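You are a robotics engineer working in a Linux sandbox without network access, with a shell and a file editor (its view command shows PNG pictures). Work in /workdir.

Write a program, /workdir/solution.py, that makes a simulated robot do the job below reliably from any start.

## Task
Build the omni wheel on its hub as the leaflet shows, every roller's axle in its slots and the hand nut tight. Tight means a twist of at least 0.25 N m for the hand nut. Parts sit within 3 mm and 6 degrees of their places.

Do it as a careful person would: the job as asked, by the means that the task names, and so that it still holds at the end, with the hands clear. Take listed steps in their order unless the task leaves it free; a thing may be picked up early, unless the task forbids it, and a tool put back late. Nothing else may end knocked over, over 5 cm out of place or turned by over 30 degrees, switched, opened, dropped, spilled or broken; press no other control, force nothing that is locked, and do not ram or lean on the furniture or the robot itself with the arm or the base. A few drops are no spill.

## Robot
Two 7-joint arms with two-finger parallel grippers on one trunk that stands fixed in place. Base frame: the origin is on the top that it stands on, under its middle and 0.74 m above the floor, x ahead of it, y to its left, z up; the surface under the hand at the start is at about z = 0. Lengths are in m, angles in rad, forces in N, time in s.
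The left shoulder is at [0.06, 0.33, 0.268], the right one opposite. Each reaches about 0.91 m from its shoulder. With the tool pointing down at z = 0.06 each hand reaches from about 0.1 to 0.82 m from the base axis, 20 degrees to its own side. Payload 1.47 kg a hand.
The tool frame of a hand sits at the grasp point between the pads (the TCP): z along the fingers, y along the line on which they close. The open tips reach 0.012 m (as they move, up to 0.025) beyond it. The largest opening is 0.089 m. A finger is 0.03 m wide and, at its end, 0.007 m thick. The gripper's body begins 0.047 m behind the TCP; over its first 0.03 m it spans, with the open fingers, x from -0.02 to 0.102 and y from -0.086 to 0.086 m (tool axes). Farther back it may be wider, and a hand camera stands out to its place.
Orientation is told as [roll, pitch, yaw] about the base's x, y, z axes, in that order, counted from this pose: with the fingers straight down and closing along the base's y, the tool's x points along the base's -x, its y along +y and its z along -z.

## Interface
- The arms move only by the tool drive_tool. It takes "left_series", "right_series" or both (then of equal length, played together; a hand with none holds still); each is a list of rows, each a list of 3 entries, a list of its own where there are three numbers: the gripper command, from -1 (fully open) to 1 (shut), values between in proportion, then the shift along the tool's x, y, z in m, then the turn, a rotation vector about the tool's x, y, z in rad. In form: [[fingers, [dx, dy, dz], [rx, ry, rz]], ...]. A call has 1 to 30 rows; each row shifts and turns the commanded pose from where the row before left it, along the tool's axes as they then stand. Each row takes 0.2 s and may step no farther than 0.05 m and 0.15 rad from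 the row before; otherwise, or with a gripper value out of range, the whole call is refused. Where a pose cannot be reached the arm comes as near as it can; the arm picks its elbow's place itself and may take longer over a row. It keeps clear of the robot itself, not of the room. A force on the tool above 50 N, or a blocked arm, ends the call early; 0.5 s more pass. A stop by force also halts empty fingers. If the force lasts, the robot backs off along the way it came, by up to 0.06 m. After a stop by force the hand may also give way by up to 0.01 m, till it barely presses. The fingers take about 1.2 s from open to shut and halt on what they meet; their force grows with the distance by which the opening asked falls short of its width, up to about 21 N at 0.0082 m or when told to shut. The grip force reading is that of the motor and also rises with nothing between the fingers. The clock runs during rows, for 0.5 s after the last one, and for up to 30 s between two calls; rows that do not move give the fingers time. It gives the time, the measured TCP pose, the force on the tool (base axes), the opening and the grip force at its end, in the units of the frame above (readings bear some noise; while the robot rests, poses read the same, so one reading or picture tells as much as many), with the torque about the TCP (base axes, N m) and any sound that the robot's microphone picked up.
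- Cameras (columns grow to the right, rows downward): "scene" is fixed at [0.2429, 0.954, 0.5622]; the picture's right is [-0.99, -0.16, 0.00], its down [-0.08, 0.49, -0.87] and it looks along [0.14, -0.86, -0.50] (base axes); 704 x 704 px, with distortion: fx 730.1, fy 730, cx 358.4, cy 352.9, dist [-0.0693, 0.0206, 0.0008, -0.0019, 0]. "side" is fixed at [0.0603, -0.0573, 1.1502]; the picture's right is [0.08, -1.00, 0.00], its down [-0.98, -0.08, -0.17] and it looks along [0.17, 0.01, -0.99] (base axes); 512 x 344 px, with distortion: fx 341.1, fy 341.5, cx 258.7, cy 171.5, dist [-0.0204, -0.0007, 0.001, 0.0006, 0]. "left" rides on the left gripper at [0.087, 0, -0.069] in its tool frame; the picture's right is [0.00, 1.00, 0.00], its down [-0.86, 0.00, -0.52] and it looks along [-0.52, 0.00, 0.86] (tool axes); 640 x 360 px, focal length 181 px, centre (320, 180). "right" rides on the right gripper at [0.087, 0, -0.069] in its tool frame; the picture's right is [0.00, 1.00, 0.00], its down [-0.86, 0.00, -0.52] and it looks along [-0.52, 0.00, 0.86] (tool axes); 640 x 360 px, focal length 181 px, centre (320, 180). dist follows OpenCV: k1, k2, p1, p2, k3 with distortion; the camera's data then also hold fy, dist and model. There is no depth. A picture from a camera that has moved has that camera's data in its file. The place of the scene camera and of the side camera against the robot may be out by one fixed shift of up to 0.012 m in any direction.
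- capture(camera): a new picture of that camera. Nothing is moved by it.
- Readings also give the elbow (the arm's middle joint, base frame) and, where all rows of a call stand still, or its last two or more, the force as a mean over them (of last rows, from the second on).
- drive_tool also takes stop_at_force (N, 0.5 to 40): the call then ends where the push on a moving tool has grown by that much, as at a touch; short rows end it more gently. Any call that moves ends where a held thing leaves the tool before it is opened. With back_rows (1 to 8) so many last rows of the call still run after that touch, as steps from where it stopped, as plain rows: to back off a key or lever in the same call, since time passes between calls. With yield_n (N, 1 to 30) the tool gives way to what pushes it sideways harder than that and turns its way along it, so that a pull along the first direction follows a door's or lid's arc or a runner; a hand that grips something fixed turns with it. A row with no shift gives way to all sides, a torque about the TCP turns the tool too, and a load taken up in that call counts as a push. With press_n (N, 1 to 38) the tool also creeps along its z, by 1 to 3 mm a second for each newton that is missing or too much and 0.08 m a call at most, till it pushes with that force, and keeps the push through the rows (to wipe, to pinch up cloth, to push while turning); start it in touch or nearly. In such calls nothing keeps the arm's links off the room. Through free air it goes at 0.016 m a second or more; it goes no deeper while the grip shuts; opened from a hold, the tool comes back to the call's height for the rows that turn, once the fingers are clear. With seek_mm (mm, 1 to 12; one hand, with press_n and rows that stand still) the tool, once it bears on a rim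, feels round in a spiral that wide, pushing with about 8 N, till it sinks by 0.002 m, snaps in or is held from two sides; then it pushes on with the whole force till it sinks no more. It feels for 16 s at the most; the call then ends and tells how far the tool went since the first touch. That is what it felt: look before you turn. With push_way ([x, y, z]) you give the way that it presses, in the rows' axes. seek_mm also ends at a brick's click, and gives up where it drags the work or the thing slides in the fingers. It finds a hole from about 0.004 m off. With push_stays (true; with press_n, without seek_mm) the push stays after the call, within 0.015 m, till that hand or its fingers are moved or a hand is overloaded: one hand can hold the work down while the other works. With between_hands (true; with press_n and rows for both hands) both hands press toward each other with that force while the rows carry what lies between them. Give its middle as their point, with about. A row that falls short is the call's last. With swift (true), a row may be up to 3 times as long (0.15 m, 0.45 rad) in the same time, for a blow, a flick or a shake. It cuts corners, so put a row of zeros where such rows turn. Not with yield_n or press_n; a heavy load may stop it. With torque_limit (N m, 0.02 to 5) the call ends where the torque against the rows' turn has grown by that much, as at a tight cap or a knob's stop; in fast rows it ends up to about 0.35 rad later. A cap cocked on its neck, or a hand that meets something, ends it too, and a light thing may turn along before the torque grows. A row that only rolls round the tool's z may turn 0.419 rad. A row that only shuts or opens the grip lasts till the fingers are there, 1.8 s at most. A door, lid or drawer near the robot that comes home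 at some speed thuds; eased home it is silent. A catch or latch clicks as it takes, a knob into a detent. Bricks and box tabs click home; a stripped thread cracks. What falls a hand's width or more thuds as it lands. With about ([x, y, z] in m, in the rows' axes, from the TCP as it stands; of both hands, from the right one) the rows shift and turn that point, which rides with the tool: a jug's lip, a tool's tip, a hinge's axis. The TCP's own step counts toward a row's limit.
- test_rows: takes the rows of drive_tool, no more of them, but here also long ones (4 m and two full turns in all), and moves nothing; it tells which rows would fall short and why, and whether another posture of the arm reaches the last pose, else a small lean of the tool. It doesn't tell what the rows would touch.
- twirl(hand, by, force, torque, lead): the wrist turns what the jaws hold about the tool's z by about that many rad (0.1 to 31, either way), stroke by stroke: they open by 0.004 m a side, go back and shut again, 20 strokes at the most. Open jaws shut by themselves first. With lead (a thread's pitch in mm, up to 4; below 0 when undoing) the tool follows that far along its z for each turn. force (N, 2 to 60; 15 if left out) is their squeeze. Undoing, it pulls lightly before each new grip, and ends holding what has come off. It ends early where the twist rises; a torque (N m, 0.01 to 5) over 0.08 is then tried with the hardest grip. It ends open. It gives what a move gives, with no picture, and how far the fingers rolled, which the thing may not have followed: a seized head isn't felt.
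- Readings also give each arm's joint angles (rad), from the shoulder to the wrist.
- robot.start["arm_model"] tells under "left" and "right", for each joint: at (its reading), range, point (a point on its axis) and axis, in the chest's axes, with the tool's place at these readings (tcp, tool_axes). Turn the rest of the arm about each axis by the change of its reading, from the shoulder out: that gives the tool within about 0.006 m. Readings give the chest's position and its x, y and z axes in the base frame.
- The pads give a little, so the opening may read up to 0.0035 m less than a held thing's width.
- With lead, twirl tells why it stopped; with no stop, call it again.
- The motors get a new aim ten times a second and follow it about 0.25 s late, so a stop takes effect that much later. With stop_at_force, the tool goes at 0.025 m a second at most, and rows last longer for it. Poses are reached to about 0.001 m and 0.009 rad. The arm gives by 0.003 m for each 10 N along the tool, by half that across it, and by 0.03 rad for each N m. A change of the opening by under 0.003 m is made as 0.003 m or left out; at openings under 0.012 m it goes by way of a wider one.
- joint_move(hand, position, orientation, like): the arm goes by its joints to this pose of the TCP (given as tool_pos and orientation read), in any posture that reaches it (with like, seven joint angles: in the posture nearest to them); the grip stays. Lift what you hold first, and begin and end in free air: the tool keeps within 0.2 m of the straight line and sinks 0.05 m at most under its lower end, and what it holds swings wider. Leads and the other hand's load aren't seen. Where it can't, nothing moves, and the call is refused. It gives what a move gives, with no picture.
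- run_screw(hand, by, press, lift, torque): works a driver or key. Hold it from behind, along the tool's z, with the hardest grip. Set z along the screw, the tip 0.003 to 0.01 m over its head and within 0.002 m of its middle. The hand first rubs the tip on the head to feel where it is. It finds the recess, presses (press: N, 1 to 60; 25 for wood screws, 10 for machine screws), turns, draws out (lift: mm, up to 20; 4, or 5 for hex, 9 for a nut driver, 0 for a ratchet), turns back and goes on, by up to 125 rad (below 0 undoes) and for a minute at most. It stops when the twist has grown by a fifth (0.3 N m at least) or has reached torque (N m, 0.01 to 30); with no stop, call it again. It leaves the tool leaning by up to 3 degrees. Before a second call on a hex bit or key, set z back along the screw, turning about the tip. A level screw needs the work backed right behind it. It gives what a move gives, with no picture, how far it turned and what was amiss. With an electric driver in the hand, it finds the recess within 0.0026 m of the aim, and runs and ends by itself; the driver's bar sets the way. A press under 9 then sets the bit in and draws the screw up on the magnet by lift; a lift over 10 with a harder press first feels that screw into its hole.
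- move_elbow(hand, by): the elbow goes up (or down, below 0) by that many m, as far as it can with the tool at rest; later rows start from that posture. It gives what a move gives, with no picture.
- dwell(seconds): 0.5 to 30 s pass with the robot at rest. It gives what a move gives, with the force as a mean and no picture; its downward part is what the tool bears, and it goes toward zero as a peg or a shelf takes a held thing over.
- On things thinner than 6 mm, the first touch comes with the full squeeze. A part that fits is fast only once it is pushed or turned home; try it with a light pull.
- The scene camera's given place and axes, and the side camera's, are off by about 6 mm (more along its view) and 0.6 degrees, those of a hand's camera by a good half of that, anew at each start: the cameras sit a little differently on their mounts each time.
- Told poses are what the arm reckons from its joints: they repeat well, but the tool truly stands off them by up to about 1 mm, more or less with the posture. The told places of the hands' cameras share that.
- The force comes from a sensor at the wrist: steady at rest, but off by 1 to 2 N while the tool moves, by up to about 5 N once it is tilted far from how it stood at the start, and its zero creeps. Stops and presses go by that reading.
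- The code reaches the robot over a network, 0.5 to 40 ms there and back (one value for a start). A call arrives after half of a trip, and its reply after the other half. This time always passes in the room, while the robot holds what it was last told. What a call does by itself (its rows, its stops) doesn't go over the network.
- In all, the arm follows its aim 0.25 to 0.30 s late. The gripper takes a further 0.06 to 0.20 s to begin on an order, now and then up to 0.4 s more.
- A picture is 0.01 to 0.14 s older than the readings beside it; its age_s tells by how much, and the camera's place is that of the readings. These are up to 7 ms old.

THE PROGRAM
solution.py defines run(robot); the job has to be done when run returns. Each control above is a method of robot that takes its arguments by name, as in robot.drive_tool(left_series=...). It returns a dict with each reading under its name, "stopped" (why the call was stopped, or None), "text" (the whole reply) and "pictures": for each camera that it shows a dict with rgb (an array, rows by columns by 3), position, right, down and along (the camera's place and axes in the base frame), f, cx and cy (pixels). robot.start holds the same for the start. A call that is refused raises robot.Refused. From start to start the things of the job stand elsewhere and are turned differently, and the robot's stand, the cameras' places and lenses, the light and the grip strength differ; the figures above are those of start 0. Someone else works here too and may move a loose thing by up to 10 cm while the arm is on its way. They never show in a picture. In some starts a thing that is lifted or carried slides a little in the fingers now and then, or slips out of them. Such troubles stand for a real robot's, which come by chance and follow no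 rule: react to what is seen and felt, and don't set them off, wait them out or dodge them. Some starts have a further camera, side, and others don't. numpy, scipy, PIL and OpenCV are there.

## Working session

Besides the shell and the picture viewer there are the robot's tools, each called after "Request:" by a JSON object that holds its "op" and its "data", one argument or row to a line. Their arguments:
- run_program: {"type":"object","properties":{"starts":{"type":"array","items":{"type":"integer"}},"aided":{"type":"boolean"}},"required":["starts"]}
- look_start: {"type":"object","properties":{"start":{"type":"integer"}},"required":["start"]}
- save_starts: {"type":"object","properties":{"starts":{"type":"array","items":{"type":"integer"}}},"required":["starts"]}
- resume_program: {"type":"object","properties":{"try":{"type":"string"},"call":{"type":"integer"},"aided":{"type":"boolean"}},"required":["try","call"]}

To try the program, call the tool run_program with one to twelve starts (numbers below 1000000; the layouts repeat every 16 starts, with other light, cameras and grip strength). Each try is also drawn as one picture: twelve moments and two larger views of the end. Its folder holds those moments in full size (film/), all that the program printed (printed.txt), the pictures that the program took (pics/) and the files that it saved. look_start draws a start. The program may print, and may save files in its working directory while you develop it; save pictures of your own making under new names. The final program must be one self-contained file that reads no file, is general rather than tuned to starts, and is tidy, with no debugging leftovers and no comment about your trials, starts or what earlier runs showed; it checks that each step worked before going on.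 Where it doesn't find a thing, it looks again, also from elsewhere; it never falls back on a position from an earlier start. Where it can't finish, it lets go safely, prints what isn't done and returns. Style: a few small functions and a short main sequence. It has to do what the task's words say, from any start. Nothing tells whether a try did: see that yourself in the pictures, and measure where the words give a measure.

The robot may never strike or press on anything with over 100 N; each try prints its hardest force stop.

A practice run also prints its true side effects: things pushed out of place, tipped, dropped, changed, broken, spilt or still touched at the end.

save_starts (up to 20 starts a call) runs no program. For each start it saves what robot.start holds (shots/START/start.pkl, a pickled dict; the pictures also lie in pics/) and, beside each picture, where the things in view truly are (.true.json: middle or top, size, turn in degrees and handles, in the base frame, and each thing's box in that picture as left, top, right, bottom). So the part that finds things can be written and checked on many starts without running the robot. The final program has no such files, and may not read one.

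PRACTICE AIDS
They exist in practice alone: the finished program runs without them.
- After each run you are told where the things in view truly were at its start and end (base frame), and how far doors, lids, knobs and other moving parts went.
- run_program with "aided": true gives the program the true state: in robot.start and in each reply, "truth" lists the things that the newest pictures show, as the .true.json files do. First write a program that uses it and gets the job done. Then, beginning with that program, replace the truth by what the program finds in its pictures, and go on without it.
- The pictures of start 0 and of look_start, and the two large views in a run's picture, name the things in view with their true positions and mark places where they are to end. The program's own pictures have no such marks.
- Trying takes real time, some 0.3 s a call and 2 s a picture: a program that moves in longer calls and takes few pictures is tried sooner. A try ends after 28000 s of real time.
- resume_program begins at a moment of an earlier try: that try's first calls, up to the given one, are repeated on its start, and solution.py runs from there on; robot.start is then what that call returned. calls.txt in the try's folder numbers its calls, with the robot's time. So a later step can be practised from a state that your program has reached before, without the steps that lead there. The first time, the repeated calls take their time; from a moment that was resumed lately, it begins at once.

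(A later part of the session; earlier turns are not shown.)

Request:
{"op": "run_program", "data": {
  "starts": [32,33,34,35,36,37,38,39,40,41,42,43]
}}

```text
start 32: the program ran to its end; ended at 713 s after 474 calls; force stops 0; side effects: none; picture: runs/028_start32/film.png
truly, at the start (base frame, m): lower spider middle [0.248, 0.155, 0.005], turned -129.0 degrees; double spider middle [0.493, 0.187, 0.013], turned -102.0 degrees; top spider middle [0.447, 0.426, 0.008], turned 20.0 degrees; wheel roller middle [0.368, -0.371, 0.014], turned 8.0 degrees; wheel roller middle [0.56, -0.302, 0.014], turned -79.0 degrees; wheel roller middle [0.156, -0.087, 0.014], turned -47.0 degrees; wheel roller middle [0.22, 0.012, 0.014], turned -13.0 degrees; wheel roller middle [0.267, -0.105, 0.014], turned 104.0 degrees; wheel roller middle [0.496, -0.132, 0.014], turned 104.0 degrees; wheel roller middle [0.129, -0.211, 0.014], turned -94.0 degrees; wheel roller middle [0.484, -0.055, 0.014], turned -101.0 degrees; thick washer middle [0.442, 0.036, 0.005], turned 97.0 degrees; hand nut middle [0.573, -0.225, 0.009], turned 71.0 degrees; wheel hub middle [0.295, 0.0, 0.062], turned -90.0 degrees; wheel leaflet middle [0.687, 0.069, 0.133], turned -91.0 degrees
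truly, at the end (base frame, m): lower spider middle [0.295, 0.0, 0.04], turned 88.0 degrees; double spider middle [0.295, 0.0, 0.058], turned 178.0 degrees; top spider middle [0.295, 0.0, 0.078], turned -92.0 degrees; wheel roller middle [0.261, -0.032, 0.068], turned 42.0 degrees; wheel roller middle [0.263, 0.035, 0.068], turned 132.0 degrees; wheel roller middle [0.293, -0.047, 0.042], turned -92.0 degrees; wheel roller middle [0.342, -0.001, 0.042], turned 178.0 degrees; wheel roller middle [0.296, 0.047, 0.042], turned -92.0 degrees; wheel roller middle [0.33, 0.032, 0.068], turned -137.0 degrees; wheel roller middle [0.327, -0.034, 0.068], turned 133.0 degrees; wheel roller middle [0.248, 0.002, 0.042], turned -2.0 degrees; thick washer middle [0.294, 0.0, 0.09], turned -177.0 degrees; hand nut middle [0.295, 0.0, 0.104], turned -78.0 degrees; tennis ball middle [0.27, 0.31, 0.037], turned 88.0 degrees; small green dish middle [0.27, 0.31, 0.01], turned -92.0 degrees
The wheel is built.

start 33: the program ran to its end; ended at 681 s after 467 calls; force stops 0; side effects: none; picture: runs/028_start33/film.png
truly, at the start (base frame, m): lower spider middle [0.137, -0.046, 0.005], turned 56.0 degrees; double spider middle [0.435, -0.002, 0.013], turned -55.0 degrees; top spider middle [0.398, 0.209, 0.008], turned -32.0 degrees; wheel roller middle [0.211, -0.264, 0.014], turned 49.0 degrees; wheel roller middle [0.19, -0.346, 0.014], turned 22.0 degrees; wheel roller middle [0.322, -0.614, 0.014], turned -32.0 degrees; wheel roller middle [0.476, -0.454, 0.014], turned -1.0 degrees; wheel roller middle [0.379, -0.258, 0.016], turned -163.0 degrees; wheel roller middle [0.532, -0.381, 0.014], turned 7.0 degrees; wheel roller middle [0.209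, -0.18, 0.014], turned 168.0 degrees; wheel roller middle [0.305, -0.33, 0.018], turned -118.0 degrees; thick washer middle [0.541, -0.256, 0.005], turned -179.0 degrees; hand nut middle [0.449, -0.208, 0.009], turned 116.0 degrees; wheel hub middle [0.295, -0.15, 0.062], turned -90.0 degrees; wheel leaflet middle [0.7, -0.11, 0.133], turned -91.0 degrees; tennis ball middle [0.178, 0.149, 0.037], turned 63.0 degrees
truly, at the end (base frame, m): lower spider middle [0.295, -0.15, 0.04], turned -89.0 degrees; double spider middle [0.295, -0.15, 0.058], turned 1.0 degrees; top spider middle [0.295, -0.15, 0.078], turned -89.0 degrees; wheel roller middle [0.327, -0.116, 0.068], turned 47.0 degrees; wheel roller middle [0.329, -0.182, 0.068], turned -43.0 degrees; wheel roller middle [0.261, -0.118, 0.068], turned 137.0 degrees; wheel roller middle [0.248, -0.151, 0.042], turned -179.0 degrees; wheel roller middle [0.263, -0.183, 0.068], turned 46.0 degrees; wheel roller middle [0.297, -0.196, 0.042], turned -89.0 degrees; wheel roller middle [0.342, -0.148, 0.042], turned -179.0 degrees; wheel roller middle [0.294, -0.103, 0.042], turned -88.0 degrees; thick washer middle [0.295, -0.15, 0.09], turned -72.0 degrees; hand nut middle [0.295, -0.15, 0.104], turned -17.0 degrees
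The wheel is built.

start 34: the program ran to its end; ended at 711 s after 474 calls; force stops 0; side effects: none; picture: runs/028_start34/film.png
truly, at the start (base frame, m): lower spider middle [0.128, 0.158, 0.005], turned 141.0 degrees; double spider middle [0.414, 0.159, 0.013], turned -99.0 degrees; top spider middle [0.439, 0.414, 0.008], turned -99.0 degrees; wheel roller middle [0.195, -0.11, 0.014], turned 55.0 degrees; wheel roller middle [0.114, -0.229, 0.014], turned 125.0 degrees; wheel roller middle [0.543, -0.255, 0.014], turned -99.0 degrees; wheel roller middle [0.4, -0.283, 0.018], turned 171.0 degrees; wheel roller middle [0.239, -0.037, 0.014], turned 120.0 degrees; wheel roller middle [0.246, -0.379, 0.014], turned -122.0 degrees; wheel roller middle [0.561, -0.052, 0.014], turned -157.0 degrees; wheel roller middle [0.352, -0.02, 0.014], turned -82.0 degrees; thick washer middle [0.42, 0.034, 0.005], turned 166.0 degrees; hand nut middle [0.551, 0.199, 0.009], turned -36.0 degrees; wheel hub middle [0.295, 0.05, 0.062], turned -90.0 degrees; tennis ball middle [0.289, 0.367, 0.037], turned 112.0 degrees; small green dish middle [0.289, 0.367, 0.01], turned -68.0 degrees
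truly, at the end (base frame, m): lower spider middle [0.295, 0.05, 0.04], turned 91.0 degrees; double spider middle [0.295, 0.05, 0.058], turned -179.0 degrees; top spider middle [0.295, 0.05, 0.078], turned -179.0 degrees; wheel roller middle [0.296, 0.003, 0.042], turned -89.0 degrees; wheel roller middle [0.263, 0.016, 0.068], turned 46.0 degrees; wheel roller middle [0.327, 0.084, 0.068], turned -134.0 degrees; wheel roller middle [0.341, 0.051, 0.042], turned -178.0 degrees; wheel roller middle [0.329, 0.018, 0.068], turned 137.0 degrees; wheel roller middle [0.261, 0.082, 0.068], turned 137.0 degrees; wheel roller middle [0.248, 0.048, 0.042], turned 2.0 degrees; wheel roller middle [0.293, 0.097, 0.042], turned -89.0 degrees; thick washer middle [0.295, 0.05, 0.09], turned -163.0 degrees; hand nut middle [0.295, 0.05, 0.104], turned -78.0 degrees; tennis ball middle [0.289, 0.367, 0.037], turned 112.0 degrees; small green dish middle [0.289, 0.367, 0.01], turned -68.0 degrees
The wheel is built.

start 35: the program ran to its end; ended at 694 s after 478 calls; force stops 0; side effects: none; picture: runs/028_start35/film.png
truly, at the start (base frame, m): lower spider middle [0.284, 0.453, 0.005], turned -78.0 degrees; double spider middle [0.435, 0.358, 0.013], turned -7.0 degrees; top spider middle [0.48, 0.563, 0.008], turned -4.0 degrees; wheel roller middle [0.237, -0.15, 0.014], turned 64.0 degrees; wheel roller middle [0.132, 0.078, 0.014], turned 34.0 degrees; wheel roller middle [0.144, 0.212, 0.014], turned -137.0 degrees; wheel roller middle [0.541, 0.076, 0.014], turned -36.0 degrees; wheel roller middle [0.165, 0.324, 0.014], turned 6.0 degrees; wheel roller middle [0.432, 0.239, 0.014], turned 34.0 degrees; wheel roller middle [0.311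, 0.151, 0.014], turned 109.0 degrees; wheel roller middle [0.545, -0.027, 0.014], turned -5.0 degrees; thick washer middle [0.523, 0.238, 0.005], turned 83.0 degrees; hand nut middle [0.215, 0.129, 0.009], turned 108.0 degrees; tennis ball middle [0.13, 0.523, 0.037], turned 126.0 degrees; wheel hub middle [0.295, 0.25, 0.062], turned -90.0 degrees; small green dish middle [0.13, 0.523, 0.01], turned -54.0 degrees
truly, at the end (base frame, m): lower spider middle [0.295, 0.25, 0.04], turned -89.0 degrees; double spider middle [0.295, 0.25, 0.058], turned -89.0 degrees; top spider middle [0.295, 0.25, 0.078], turned 91.0 degrees; wheel roller middle [0.329, 0.217, 0.068], turned -43.0 degrees; wheel roller middle [0.248, 0.249, 0.042], turned 1.0 degrees; wheel roller middle [0.261, 0.282, 0.068], turned 136.0 degrees; wheel roller middle [0.328, 0.284, 0.068], turned 46.0 degrees; wheel roller middle [0.263, 0.216, 0.068], turned -134.0 degrees; wheel roller middle [0.294, 0.297, 0.042], turned 91.0 degrees; wheel roller middle [0.296, 0.203, 0.042], turned 91.0 degrees; wheel roller middle [0.342, 0.251, 0.042], turned 1.0 degrees; thick washer middle [0.295, 0.25, 0.09], turned 69.0 degrees; hand nut middle [0.295, 0.25, 0.104], turned 164.0 degrees; tennis ball middle [0.13, 0.523, 0.037], turned 126.0 degrees; small green dish middle [0.13, 0.523, 0.01], turned -54.0 degrees; wheel hub middle [0.295, 0.25, 0.062], turned -88.0 degrees
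The wheel is built.

start 36: the program ran to its end; ended at 702 s after 491 calls; force stops 0; side effects: none; picture: runs/028_start36/film.png
truly, at the start (base frame, m): lower spider middle [0.182, 0.184, 0.005], turned -142.0 degrees; double spider middle [0.383, 0.226, 0.013], turned -20.0 degrees; top spider middle [0.371, 0.491, 0.008], turned -145.0 degrees; wheel roller middle [0.061, 0.094, 0.014], turned 31.0 degrees; wheel roller middle [0.357, -0.272, 0.022], turned 116.0 degrees; wheel roller middle [0.369, -0.06, 0.016], turned -3.0 degrees; wheel roller middle [0.197, -0.274, 0.014], turned 63.0 degrees; wheel roller middle [0.496, -0.294, 0.014], turned 51.0 degrees; wheel roller middle [0.321, -0.046, 0.014], turned -129.0 degrees; wheel roller middle [0.071, -0.076, 0.014], turned 73.0 degrees; wheel roller middle [0.368, 0.073, 0.014], turned -161.0 degrees; thick washer middle [0.116, 0.017, 0.005], turned 91.0 degrees; hand nut middle [0.453, 0.01, 0.009], turned 26.0 degrees; wheel hub middle [0.245, 0.05, 0.062], turned -90.0 degrees; wheel leaflet middle [0.631, 0.061, 0.133], turned -89.0 degrees; tennis ball middle [0.188, 0.378, 0.037], turned 66.0 degrees
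truly, at the end (base frame, m): lower spider middle [0.245, 0.05, 0.04], turned 91.0 degrees; double spider middle [0.245, 0.05, 0.058], turned 1.0 degrees; top spider middle [0.245, 0.05, 0.078], turned 91.0 degrees; wheel roller middle [0.244, 0.097, 0.042], turned 91.0 degrees; wheel roller middle [0.278, 0.084, 0.068], turned 46.0 degrees; wheel roller middle [0.246, 0.003, 0.042], turned 91.0 degrees; wheel roller middle [0.279, 0.017, 0.068], turned -44.0 degrees; wheel roller middle [0.198, 0.049, 0.042], turned -179.0 degrees; wheel roller middle [0.211, 0.082, 0.068], turned -44.0 degrees; wheel roller middle [0.213, 0.016, 0.068], turned 46.0 degrees; wheel roller middle [0.292, 0.051, 0.042], turned -178.0 degrees; thick washer middle [0.245, 0.05, 0.09], turned -28.0 degrees; hand nut middle [0.245, 0.05, 0.104], turned -13.0 degrees; tennis ball middle [0.188, 0.378, 0.037], turned 66.0 degrees; small green dish middle [0.188, 0.378, 0.01], turned -114.0 degrees
The wheel is built.

start 37: the program ran to its end; ended at 705 s after 492 calls; force stops 0; side effects: none; picture: runs/028_start37/film.png
truly, at the start (base frame, m): lower spider middle [0.213, 0.176, 0.005], turned 145.0 degrees; double spider middle [0.445, 0.164, 0.013], turned -175.0 degrees; top spider middle [0.433, 0.332, 0.008], turned 144.0 degrees; wheel roller middle [0.396, 0.051, 0.014], turned 173.0 degrees; wheel roller middle [0.461, -0.177, 0.015], turned -90.0 degrees; wheel roller middle [0.28, -0.377, 0.014], turned -166.0 degrees; wheel roller middle [0.177, -0.268, 0.014], turned -172.0 degrees; wheel roller middle [0.466, 0.048, 0.014], turned -139.0 degrees; wheel roller middle [0.464, -0.365, 0.014], turned -60.0 degrees; wheel roller middle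 [0.198, -0.06, 0.014], turned -136.0 degrees; wheel roller middle [0.363, -0.183, 0.018], turned 174.0 degrees; thick washer middle [0.502, -0.258, 0.005], turned 121.0 degrees; hand nut middle [0.505, -0.065, 0.009], turned -23.0 degrees; wheel hub middle [0.295, 0.05, 0.062], turned -90.0 degrees; tennis ball middle [0.255, 0.336, 0.037], turned 93.0 degrees; wheel leaflet middle [0.678, 0.065, 0.133], turned -91.0 degrees
truly, at the end (base frame, m): lower spider middle [0.295, 0.05, 0.04], turned 1.0 degrees; double spider middle [0.295, 0.05, 0.058], turned -179.0 degrees; top spider middle [0.295, 0.05, 0.078], turned 91.0 degrees; wheel roller middle [0.342, 0.052, 0.042], turned -179.0 degrees; wheel roller middle [0.329, 0.018, 0.068], turned -44.0 degrees; wheel roller middle [0.261, 0.083, 0.068], turned -44.0 degrees; wheel roller middle [0.327, 0.084, 0.068], turned -133.0 degrees; wheel roller middle [0.296, 0.004, 0.042], turned 92.0 degrees; wheel roller middle [0.248, 0.049, 0.042], turned -178.0 degrees; wheel roller middle [0.294, 0.097, 0.042], turned -88.0 degrees; wheel roller middle [0.262, 0.016, 0.068], turned 46.0 degrees; thick washer middle [0.296, 0.051, 0.09], turned -135.0 degrees; hand nut middle [0.295, 0.05, 0.104], turned 164.0 degrees; tennis ball middle [0.255, 0.336, 0.037], turned 93.0 degrees; small green dish middle [0.255, 0.336, 0.01], turned -87.0 degrees
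The wheel is built.

start 38: the program ran to its end; ended at 755 s after 503 calls; force stops 0; side effects: none; picture: runs/028_start38/film.png
truly, at the start (base frame, m): lower spider middle [0.059, 0.147, 0.005], turned 43.0 degrees; double spider middle [0.411, 0.276, 0.013], turned -165.0 degrees; top spider middle [0.372, 0.508, 0.008], turned 164.0 degrees; wheel roller middle [0.175, -0.034, 0.014], turned -6.0 degrees; wheel roller middle [0.467, 0.133, 0.014], turned -153.0 degrees; wheel roller middle [0.303, -0.134, 0.018], turned 77.0 degrees; wheel roller middle [0.263, -0.267, 0.015], turned -32.0 degrees; wheel roller middle [0.447, -0.121, 0.014], turned 71.0 degrees; wheel roller middle [0.357, 0.039, 0.014], turned 137.0 degrees; wheel roller middle [0.487, -0.014, 0.014], turned -37.0 degrees; wheel roller middle [0.152, 0.031, 0.014], turned -96.0 degrees; thick washer middle [0.357, 0.162, 0.005], turned -7.0 degrees; hand nut middle [0.254, 0.019, 0.009], turned -61.0 degrees; wheel leaflet middle [0.648, 0.142, 0.133], turned -86.0 degrees; wheel hub middle [0.245, 0.1, 0.062], turned -90.0 degrees
truly, at the end (base frame, m): lower spider middle [0.245, 0.1, 0.04], turned -90.0 degrees; double spider middle [0.245, 0.1, 0.058], turned -180.0 degrees; top spider middle [0.245, 0.1, 0.078], turned 1.0 degrees; wheel roller middle [0.245, 0.147, 0.042], turned 90.0 degrees; wheel roller middle [0.278, 0.133, 0.068], turned -135.0 degrees; wheel roller middle [0.212, 0.066, 0.068], turned -135.0 degrees; wheel roller middle [0.278, 0.067, 0.068], turned -45.0 degrees; wheel roller middle [0.292, 0.1, 0.042], turned -180.0 degrees; wheel roller middle [0.198, 0.099, 0.042], turned 0.0 degrees; wheel roller middle [0.245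, 0.053, 0.042], turned -90.0 degrees; wheel roller middle [0.212, 0.133, 0.068], turned -45.0 degrees; thick washer middle [0.245, 0.1, 0.09], turned -10.0 degrees; hand nut middle [0.245, 0.1, 0.104], turned -129.0 degrees; tennis ball middle [0.128, 0.444, 0.037], turned 82.0 degrees; small green dish middle [0.128, 0.444, 0.01], turned -98.0 degrees
The wheel is built.

start 39: the program ran to its end; ended at 801 s after 666 calls; force stops 0; side effects: none; picture: runs/028_start39/film.png
truly, at the start (base frame, m): lower spider middle [0.222, 0.222, 0.005], turned 69.0 degrees; double spider middle [0.383, 0.219, 0.013], turned -84.0 degrees; top spider middle [0.523, 0.445, 0.008], turned 70.0 degrees; wheel roller middle [0.405, -0.306, 0.017], turned -166.0 degrees; wheel roller middle [0.151, 0.002, 0.014], turned -45.0 degrees; wheel roller middle [0.179, -0.244, 0.014], turned 129.0 degrees; wheel roller middle [0.537, -0.118, 0.014], turned -94.0 degrees; wheel roller middle [0.426, 0.052, 0.014], turned -25.0 degrees; wheel roller middle [0.145, -0.154, 0.014], turned 172.0 degrees; wheel roller middle [0.562, -0.302, 0.014], turned 48.0 degrees; wheel roller middle [0.418, -0.371, 0.014], turned -76.0 degrees; thick washer middle [0.559, -0.219, 0.005], turned 6.0 degrees; hand nut middle [0.499, 0.027, 0.009], turned 86.0 degrees; wheel hub middle [0.295, 0.05, 0.062], turned -90.0 degrees; wheel leaflet middle [0.69, 0.088, 0.133], turned -91.0 degrees
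truly, at the end (base frame, m): lower spider middle [0.295, 0.05, 0.04], turned -88.0 degrees; double spider middle [0.295, 0.05, 0.058], turned -89.0 degrees; top spider middle [0.295, 0.05, 0.078], turned 1.0 degrees; wheel roller middle [0.328, 0.085, 0.068], turned -134.0 degrees; wheel roller middle [0.342, 0.051, 0.042], turned 1.0 degrees; wheel roller middle [0.263, 0.016, 0.068], turned 47.0 degrees; wheel roller middle [0.261, 0.083, 0.068], turned -44.0 degrees; wheel roller middle [0.294, 0.097, 0.042], turned 92.0 degrees; wheel roller middle [0.329, 0.018, 0.068], turned 136.0 degrees; wheel roller middle [0.248, 0.049, 0.042], turned -178.0 degrees; wheel roller middle [0.296, 0.003, 0.042], turned -89.0 degrees; thick washer middle [0.296, 0.05, 0.09], turned 98.0 degrees; hand nut middle [0.295, 0.05, 0.104], turned -77.0 degrees; tennis ball middle [0.231, 0.388, 0.037], turned 97.0 degrees; small green dish middle [0.231, 0.388, 0.01], turned -83.0 degrees
roller: stopped in row 12 (right hand): the held thing left the tool; the commanded pose is now the measured one
roller: left hand out of reach, approached as far as the arm can
The wheel is built.

start 40: the program ran to its end; ended at 887 s after 627 calls; force stops 0; side effects: none; picture: runs/028_start40/film.png
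truly, at the start (base frame, m): lower spider middle [0.409, 0.147, 0.005], turned -10.0 degrees; double spider middle [0.432, 0.307, 0.013], turned -84.0 degrees; top spider middle [0.438, 0.47, 0.008], turned 5.0 degrees; wheel roller middle [0.287, 0.265, 0.014], turned 53.0 degrees; wheel roller middle [0.242, -0.352, 0.014], turned -156.0 degrees; wheel roller middle [0.344, -0.32, 0.014], turned -144.0 degrees; wheel roller middle [0.375, 0.029, 0.014], turned 127.0 degrees; wheel roller middle [0.402, 0.098, 0.015], turned 98.0 degrees; wheel roller middle [0.186, -0.041, 0.014], turned -99.0 degrees; wheel roller middle [0.452, -0.22, 0.014], turned 91.0 degrees; wheel roller middle [0.229, -0.265, 0.014], turned -133.0 degrees; thick washer middle [0.098, -0.053, 0.005], turned -28.0 degrees; hand nut middle [0.465, -0.156, 0.009], turned -75.0 degrees; wheel hub middle [0.245, 0.1, 0.062], turned -90.0 degrees; tennis ball middle [0.219, 0.381, 0.037], turned 61.0 degrees; wheel leaflet middle [0.638, 0.047, 0.133], turned -85.0 degrees
truly, at the end (base frame, m): lower spider middle [0.245, 0.1, 0.04], turned -89.0 degrees; double spider middle [0.245, 0.1, 0.058], turned -89.0 degrees; top spider middle [0.245, 0.1, 0.078], turned -89.0 degrees; wheel roller middle [0.278, 0.134, 0.068], turned 46.0 degrees; wheel roller middle [0.211, 0.133, 0.068], turned -44.0 degrees; wheel roller middle [0.279, 0.067, 0.068], turned 136.0 degrees; wheel roller middle [0.245, 0.147, 0.042], turned -89.0 degrees; wheel roller middle [0.246, 0.053, 0.042], turned 91.0 degrees; wheel roller middle [0.198, 0.099, 0.042], turned 1.0 degrees; wheel roller middle [0.292, 0.101, 0.042], turned 1.0 degrees; wheel roller middle [0.212, 0.066, 0.068], turned 46.0 degrees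; thick washer middle [0.245, 0.1, 0.09], turned 8.0 degrees; hand nut middle [0.245, 0.1, 0.104], turned -132.0 degrees; tennis ball middle [0.219, 0.381, 0.037], turned 61.0 degrees; small green dish middle [0.219, 0.381, 0.01], turned -119.0 degrees
roller: stopped in row 16 (right hand): the held thing left the tool; the commanded pose is now the measured one
roller: stopped in row 8 (right hand): the held thing left the tool; the commanded pose is now the measured one
The wheel is built.

start 41: the program ran to its end; ended at 762 s after 530 calls; force stops 0; side effects: none; picture: runs/028_start41/film.png
truly, at the start (base frame, m): lower spider middle [0.24, 0.16, 0.005], turned 3.0 degrees; double spider middle [0.417, 0.243, 0.013], turned -59.0 degrees; top spider middle [0.416, 0.475, 0.008], turned -160.0 degrees; wheel roller middle [0.142, -0.253, 0.014], turned -147.0 degrees; wheel roller middle [0.479, 0.107, 0.014], turned 98.0 degrees; wheel roller middle [0.555, -0.241, 0.014], turned 102.0 degrees; wheel roller middle [0.545, -0.15, 0.014], turned -132.0 degrees; wheel roller middle [0.433, 0.022, 0.014], turned 55.0 degrees; wheel roller middle [0.143, -0.052, 0.014], turned -41.0 degrees; wheel roller middle [0.254, -0.048, 0.014], turned -135.0 degrees; wheel roller middle [0.544, 0.034, 0.014], turned 92.0 degrees; thick washer middle [0.19, 0.046, 0.005], turned 132.0 degrees; hand nut middle [0.306, -0.38, 0.009], turned -47.0 degrees; wheel leaflet middle [0.698, 0.024, 0.133], turned -89.0 degrees; wheel hub middle [0.295, 0.05, 0.062], turned -90.0 degrees
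truly, at the end (base frame, m): lower spider middle [0.295, 0.05, 0.04], turned 1.0 degrees; double spider middle [0.295, 0.05, 0.058], turned -88.0 degrees; top spider middle [0.295, 0.05, 0.078], turned 92.0 degrees; wheel roller middle [0.329, 0.018, 0.068], turned 137.0 degrees; wheel roller middle [0.296, 0.003, 0.042], turned 91.0 degrees; wheel roller middle [0.261, 0.082, 0.068], turned 137.0 degrees; wheel roller middle [0.263, 0.016, 0.068], turned 47.0 degrees; wheel roller middle [0.327, 0.084, 0.068], turned 47.0 degrees; wheel roller middle [0.294, 0.096, 0.042], turned 91.0 degrees; wheel roller middle [0.342, 0.051, 0.042], turned -179.0 degrees; wheel roller middle [0.248, 0.048, 0.042], turned 2.0 degrees; thick washer middle [0.295, 0.05, 0.09], turned -83.0 degrees; hand nut middle [0.295, 0.05, 0.104], turned 161.0 degrees; tennis ball middle [0.252, 0.35, 0.037], turned 60.0 degrees; small green dish middle [0.252, 0.35, 0.01], turned -120.0 degrees
roller: its axle is not in the slots
The wheel is built.

start 42: the program ran to its end; ended at 665 s after 464 calls; force stops 0; side effects: none; picture: runs/028_start42/film.png
truly, at the start (base frame, m): lower spider middle [0.192, 0.171, 0.005], turned -100.0 degrees; double spider middle [0.443, 0.123, 0.013], turned -103.0 degrees; top spider middle [0.412, 0.411, 0.008], turned 161.0 degrees; wheel roller middle [0.231, -0.056, 0.014], turned 99.0 degrees; wheel roller middle [0.17, 0.012, 0.014], turned -58.0 degrees; wheel roller middle [0.408, -0.4, 0.014], turned -82.0 degrees; wheel roller middle [0.314, -0.353, 0.014], turned -150.0 degrees; wheel roller middle [0.218, -0.128, 0.014], turned 77.0 degrees; wheel roller middle [0.444, 0.0, 0.014], turned -92.0 degrees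; wheel roller middle [0.544, -0.181, 0.014], turned 153.0 degrees; wheel roller middle [0.145, -0.193, 0.014], turned 29.0 degrees; thick washer middle [0.314, 0.131, 0.005], turned -84.0 degrees; hand nut middle [0.52, -0.017, 0.009], turned 36.0 degrees; wheel hub middle [0.295, 0.05, 0.062], turned -90.0 degrees; wheel leaflet middle [0.696, 0.049, 0.133], turned -89.0 degrees
truly, at the end (base frame, m): lower spider middle [0.295, 0.05, 0.04], turned 91.0 degrees; double spider middle [0.295, 0.05, 0.058], turned -88.0 degrees; top spider middle [0.295, 0.05, 0.078], turned 91.0 degrees; wheel roller middle [0.294, 0.097, 0.042], turned -88.0 degrees; wheel roller middle [0.296, 0.003, 0.042], turned 91.0 degrees; wheel roller middle [0.248, 0.049, 0.042], turned 1.0 degrees; wheel roller middle [0.26, 0.082, 0.068], turned -43.0 degrees; wheel roller middle [0.329, 0.018, 0.068], turned -43.0 degrees; wheel roller middle [0.342, 0.051, 0.042], turned -179.0 degrees; wheel roller middle [0.327, 0.084, 0.068], turned -133.0 degrees; wheel roller middle [0.263, 0.015, 0.068], turned 47.0 degrees; thick washer middle [0.295, 0.05, 0.09], turned -165.0 degrees; hand nut middle [0.295, 0.05, 0.104], turned -16.0 degrees; tennis ball middle [0.225, 0.404, 0.037], turned 58.0 degrees; small green dish middle [0.225, 0.404, 0.01], turned -122.0 degrees
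The wheel is built.

start 43: the program ran to its end; ended at 676 s after 478 calls; force stops 0; side effects: none; picture: runs/028_start43/film.png
truly, at the start (base frame, m): lower spider middle [0.17, 0.048, 0.005], turned -116.0 degrees; double spider middle [0.454, 0.126, 0.013], turned 67.0 degrees; top spider middle [0.504, 0.328, 0.008], turned 103.0 degrees; wheel roller middle [0.163, -0.03, 0.014], turned -101.0 degrees; wheel roller middle [0.172, -0.234, 0.014], turned -90.0 degrees; wheel roller middle [0.383, -0.126, 0.015], turned -64.0 degrees; wheel roller middle [0.227, -0.475, 0.014], turned 9.0 degrees; wheel roller middle [0.154, -0.09, 0.014], turned 120.0 degrees; wheel roller middle [0.431, -0.457, 0.014], turned -85.0 degrees; wheel roller middle [0.47, -0.167, 0.014], turned -12.0 degrees; wheel roller middle [0.413, -0.013, 0.014], turned 161.0 degrees; thick washer middle [0.511, -0.038, 0.005], turned -127.0 degrees; hand nut middle [0.498, -0.31, 0.009], turned -104.0 degrees; wheel hub middle [0.295, -0.05, 0.062], turned -90.0 degrees; wheel leaflet middle [0.687, -0.109, 0.133], turned -85.0 degrees
truly, at the end (base frame, m): lower spider middle [0.295, -0.05, 0.04], turned -179.0 degrees; double spider middle [0.295, -0.05, 0.058], turned 1.0 degrees; top spider middle [0.295, -0.05, 0.078], turned 1.0 degrees; wheel roller middle [0.294, -0.003, 0.042], turned 91.0 degrees; wheel roller middle [0.262, -0.084, 0.068], turned -134.0 degrees; wheel roller middle [0.342, -0.049, 0.042], turned 1.0 degrees; wheel roller middle [0.329, -0.083, 0.068], turned -44.0 degrees; wheel roller middle [0.248, -0.051, 0.042], turned 1.0 degrees; wheel roller middle [0.261, -0.018, 0.068], turned -62.0 degrees; wheel roller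 middle [0.328, -0.016, 0.068], turned 46.0 degrees; wheel roller middle [0.296, -0.097, 0.042], turned 91.0 degrees; thick washer middle [0.295, -0.051, 0.09], turned 34.0 degrees; hand nut middle [0.295, -0.05, 0.104], turned -76.0 degrees
The wheel is built.
```

View /workdir/runs/028_start43/film.png

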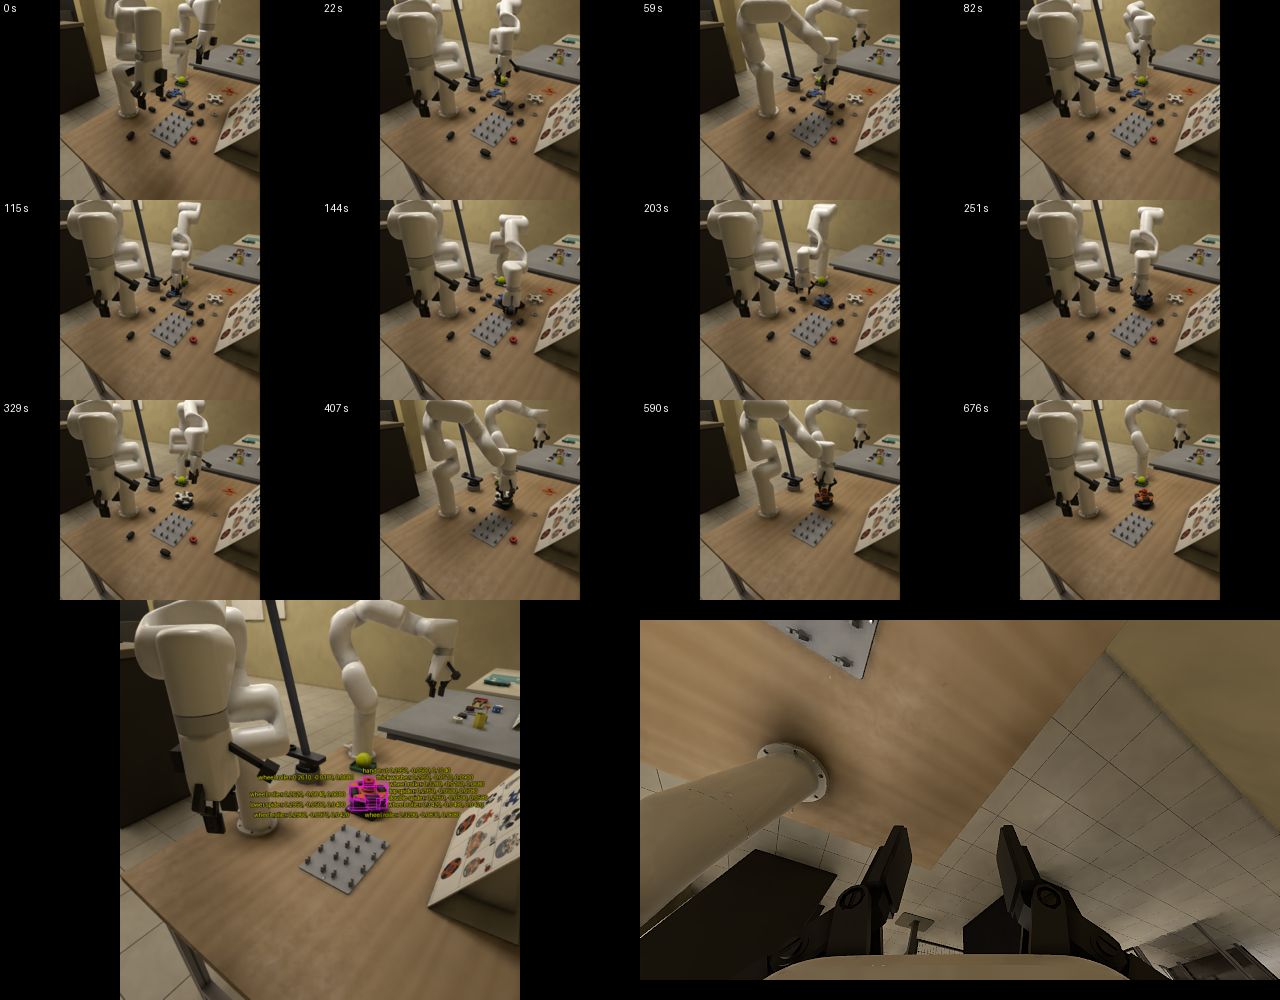

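```bash
cd /workdir; ls runs/028_start43/ov | grep -v pkl | tr '\n' ' '; echo; grep -n 'not in the slots' -B9 -A16 runs/028_start41/log.txt | grep -v 'test ' | sed 's/  */ /g' | cut -c1-200
```

```text
001_again.jpg 002_again.jpg 003_held.jpg 004_again.jpg 005_again.jpg 006_held.jpg 007_spider.jpg 008_check.jpg 009_again.jpg 010_again.jpg 011_held.jpg 012_spider.jpg 013_check.jpg 014_again.jpg 015_again.jpg 016_held.jpg 017_spider.jpg 018_check.jpg 019_again.jpg 020_again.jpg 021_held.jpg 022_spider.jpg 023_check.jpg 024_again.jpg 025_again.jpg 026_held.jpg 027_again.jpg 028_again.jpg 029_held.jpg 030_spider.jpg 031_check.jpg 032_again.jpg 033_lost.jpg 034_lost.jpg 035_again.jpg 036_again.jpg 037_held.jpg 038_spider.jpg 039_check.jpg 040_again.jpg 041_again.jpg 042_held.jpg 043_spider.jpg 044_check.jpg 045_again.jpg 046_again.jpg 047_held.jpg 048_spider.jpg 049_check.jpg 050_again.jpg 051_again.jpg 052_held.jpg 053_again.jpg 054_again.jpg 055_held.jpg 056_again.jpg 057_again.jpg 058_held.jpg 059_nut.jpg 060_nut.jpg 061_nut.jpg 062_nut.jpg 
127-again (555.1 -240.5 14.5 y11) [ 0.85 1.35 0.42 0. -0.21 0.69] 1.0
128-again (555.1 -240.7 14.5 y12) [-0.03 -0.17 -0.05 -0. -0.74 2.39] 0.9824
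129-grasp 0.058 0.0581 (554.6 -236.3 30.0 y-78) [ 0.44 -0.08 0.63]
130-in hand [ 0.57 -0. -0.12] [ -3.55 -0.85 -15.58] 0.94 0.0581
131-spider [-0.55 0.1 -0. -0. -0. -2.28] 0.8251
132-lowered 0.4385 [-0.01 0.15 -0.44 -1.96 -3. 2.18]
133-check 0.0521 1.3082 [-1.2, -1.0, -0.2] 395.8
134-check 0.0516 2.7376 [-1.2, -0.2, -0.1] 397.8
135:roller: its axle is not in the slots
137-stopped stopped in row 10 (left hand): the force on the tool changed by as much as was asked; the commanded pose now l (460.1 -0.8 39.4 y-90) [-0.7, -0.1, 0.3] 0.0516
138-find roller [(0.9, '(460.9 -9.1 14.5 y-179)'), (0.78, '(141.6 -252.7 14.5 y123)'), (0.13, '(348.3 83.6 15.3 y131)')]
139-find top spider [(0.82, '(415.9 475.0 0.0 y21)'), (0.07, '(392.5 499.1 0.0 y66)')]
140-find washer [(0.37, '(189.9 45.5 -0.0 y3)'), (0.2, '(298.6 109.1 0.0 y3)')]
141-find hand nut [(0.86, '(306.1 -381.2 -0.0 y13)')]
142-stopped stopped in row 24 (right hand): the force on the tool changed by as much as was asked; the commanded pose now (295.6 49.8 95.5 y-180) [-0.3, 0.7, 1.5] 0.03
146-PLAN roller right 2.4 (460.9 -9.1 14.5 y-179) [ 0. 0. -0.02 0. 0. -1.57] 0.058 0.072 seat (261.8 83.5 68.2 y-135) [ 0.51 0.68 0.03 2.22 0. 0. -0. ] [ 0.46 1.12 0.08 1.9 -0. 0. 0. ] 461.1
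148-again (462.3 -9.4 14.5 y-178) [-1.44 0.34 0. 0. 0. 6.01] 0.9875
149-again (462.1 -9.6 14.5 y-178) [ 0.19 0.17 0. -0. -0. 1.73] 0.9849
150-grasp 0.058 0.0581 (462.1 -9.8 30.1 y92) [-0.03 -0.22 0.04]
151-in hand [ 0.56 -0. -0.91] [-3.41 -0.04 -3.58] 0.96 0.0581
```

```bash
cd /workdir; cat /tmp/m.py; python /tmp/m.py 028_start43:31 028_start43:39 028_start43:44 028_start43:49 028_start43:33 028_start43:34 028_start43:62; sed -n 122,135p runs/028_start41/log.txt | sed 's/  */ /g' | cut -c1-230; ls runs/028_start41/ov | grep -v pkl | tr '\n' ' '
```

```text
import sys, glob, cv2, numpy as np
exec(open('/workdir/dev/an.py').read())
fs=[glob.glob(f'/workdir/runs/{a.split(":")[0]}/ov/{int(a.split(":")[1]):03d}_*.jpg')[0] for a in sys.argv[1:]]
n=3 if len(fs)<=6 else 4
im=tile([cv2.imread(f) for f in fs],n); s=min(1,1500/im.shape[1]); cv2.imwrite('/workdir/v/a.png',cv2.resize(im,None,fx=s,fy=s,interpolation=cv2.INTER_AREA))
test left (553.6 -237.6 29.4 y-79) [ 0.75 -0.85 0.03 2.62 -0.29 -0.06 0. ] every row is in reach
test left (543.8 -188.9 190.0 y-79) [ 0.71 -0.82 0.19 2.59 -0.29 -0.06 0. ] every row is in reach
test left (328.3 16.8 93.8 y-45) [ 0.41 -0.86 0.09 3.22 -0. 0. 0. ] every row is in reach
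PLAN roller left 2.8 (554.5 -242.1 14.5 y11) [ 0. 0. -0.02 0. 0. -1.57] 0.058 0.072 seat (328.3 16.8 68.2 y45) [ 0.75 -0.85 0.03 2.62 -0.29 -0.06 0. ] [ 0.41 -0.86 0.08 3.22 -0. 0. 0. ] 368.0
test left (532.6 -132.7 172.3 y-79) [ 0.66 -0.77 0.17 2.54 -0.29 -0.06 0. ] every row is in reach
again (555.1 -240.5 14.5 y11) [ 0.85 1.35 0.42 0. -0.21 0.69] 1.0
again (555.1 -240.7 14.5 y12) [-0.03 -0.17 -0.05 -0. -0.74 2.39] 0.9824
grasp 0.058 0.0581 (554.6 -236.3 30.0 y-78) [ 0.44 -0.08 0.63]
in hand [ 0.57 -0. -0.12] [ -3.55 -0.85 -15.58] 0.94 0.0581
spider [-0.55 0.1 -0. -0. -0. -2.28] 0.8251
lowered 0.4385 [-0.01 0.15 -0.44 -1.96 -3. 2.18]
check 0.0521 1.3082 [-1.2, -1.0, -0.2] 395.8
check 0.0516 2.7376 [-1.2, -0.2, -0.1] 397.8
roller: its axle is not in the slots
001_again.jpg 002_again.jpg 003_held.jpg 004_again.jpg 005_again.jpg 006_held.jpg 007_spider.jpg 008_check.jpg 009_again.jpg 010_again.jpg 011_held.jpg 012_spider.jpg 013_check.jpg 014_again.jpg 015_again.jpg 016_held.jpg 017_spider.jpg 018_check.jpg 019_again.jpg 020_again.jpg 021_held.jpg 022_spider.jpg 023_check.jpg 024_again.jpg 025_again.jpg 026_held.jpg 027_again.jpg 028_again.jpg 029_held.jpg 030_spider.jpg 031_check.jpg 032_again.jpg 033_again.jpg 034_held.jpg 035_spider.jpg 036_check.jpg 037_again.jpg 038_again.jpg 039_held.jpg 040_spider.jpg 041_again.jpg 042_again.jpg 043_held.jpg 044_spider.jpg 045_check.jpg 046_again.jpg 047_again.jpg 048_held.jpg 049_spider.jpg 050_check.jpg 051_again.jpg 052_again.jpg 053_held.jpg 054_again.jpg 055_again.jpg 056_held.jpg 057_again.jpg 058_again.jpg 059_held.jpg 060_nut.jpg 061_nut.jpg 062_nut.jpg 063_nut.jpg 
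```

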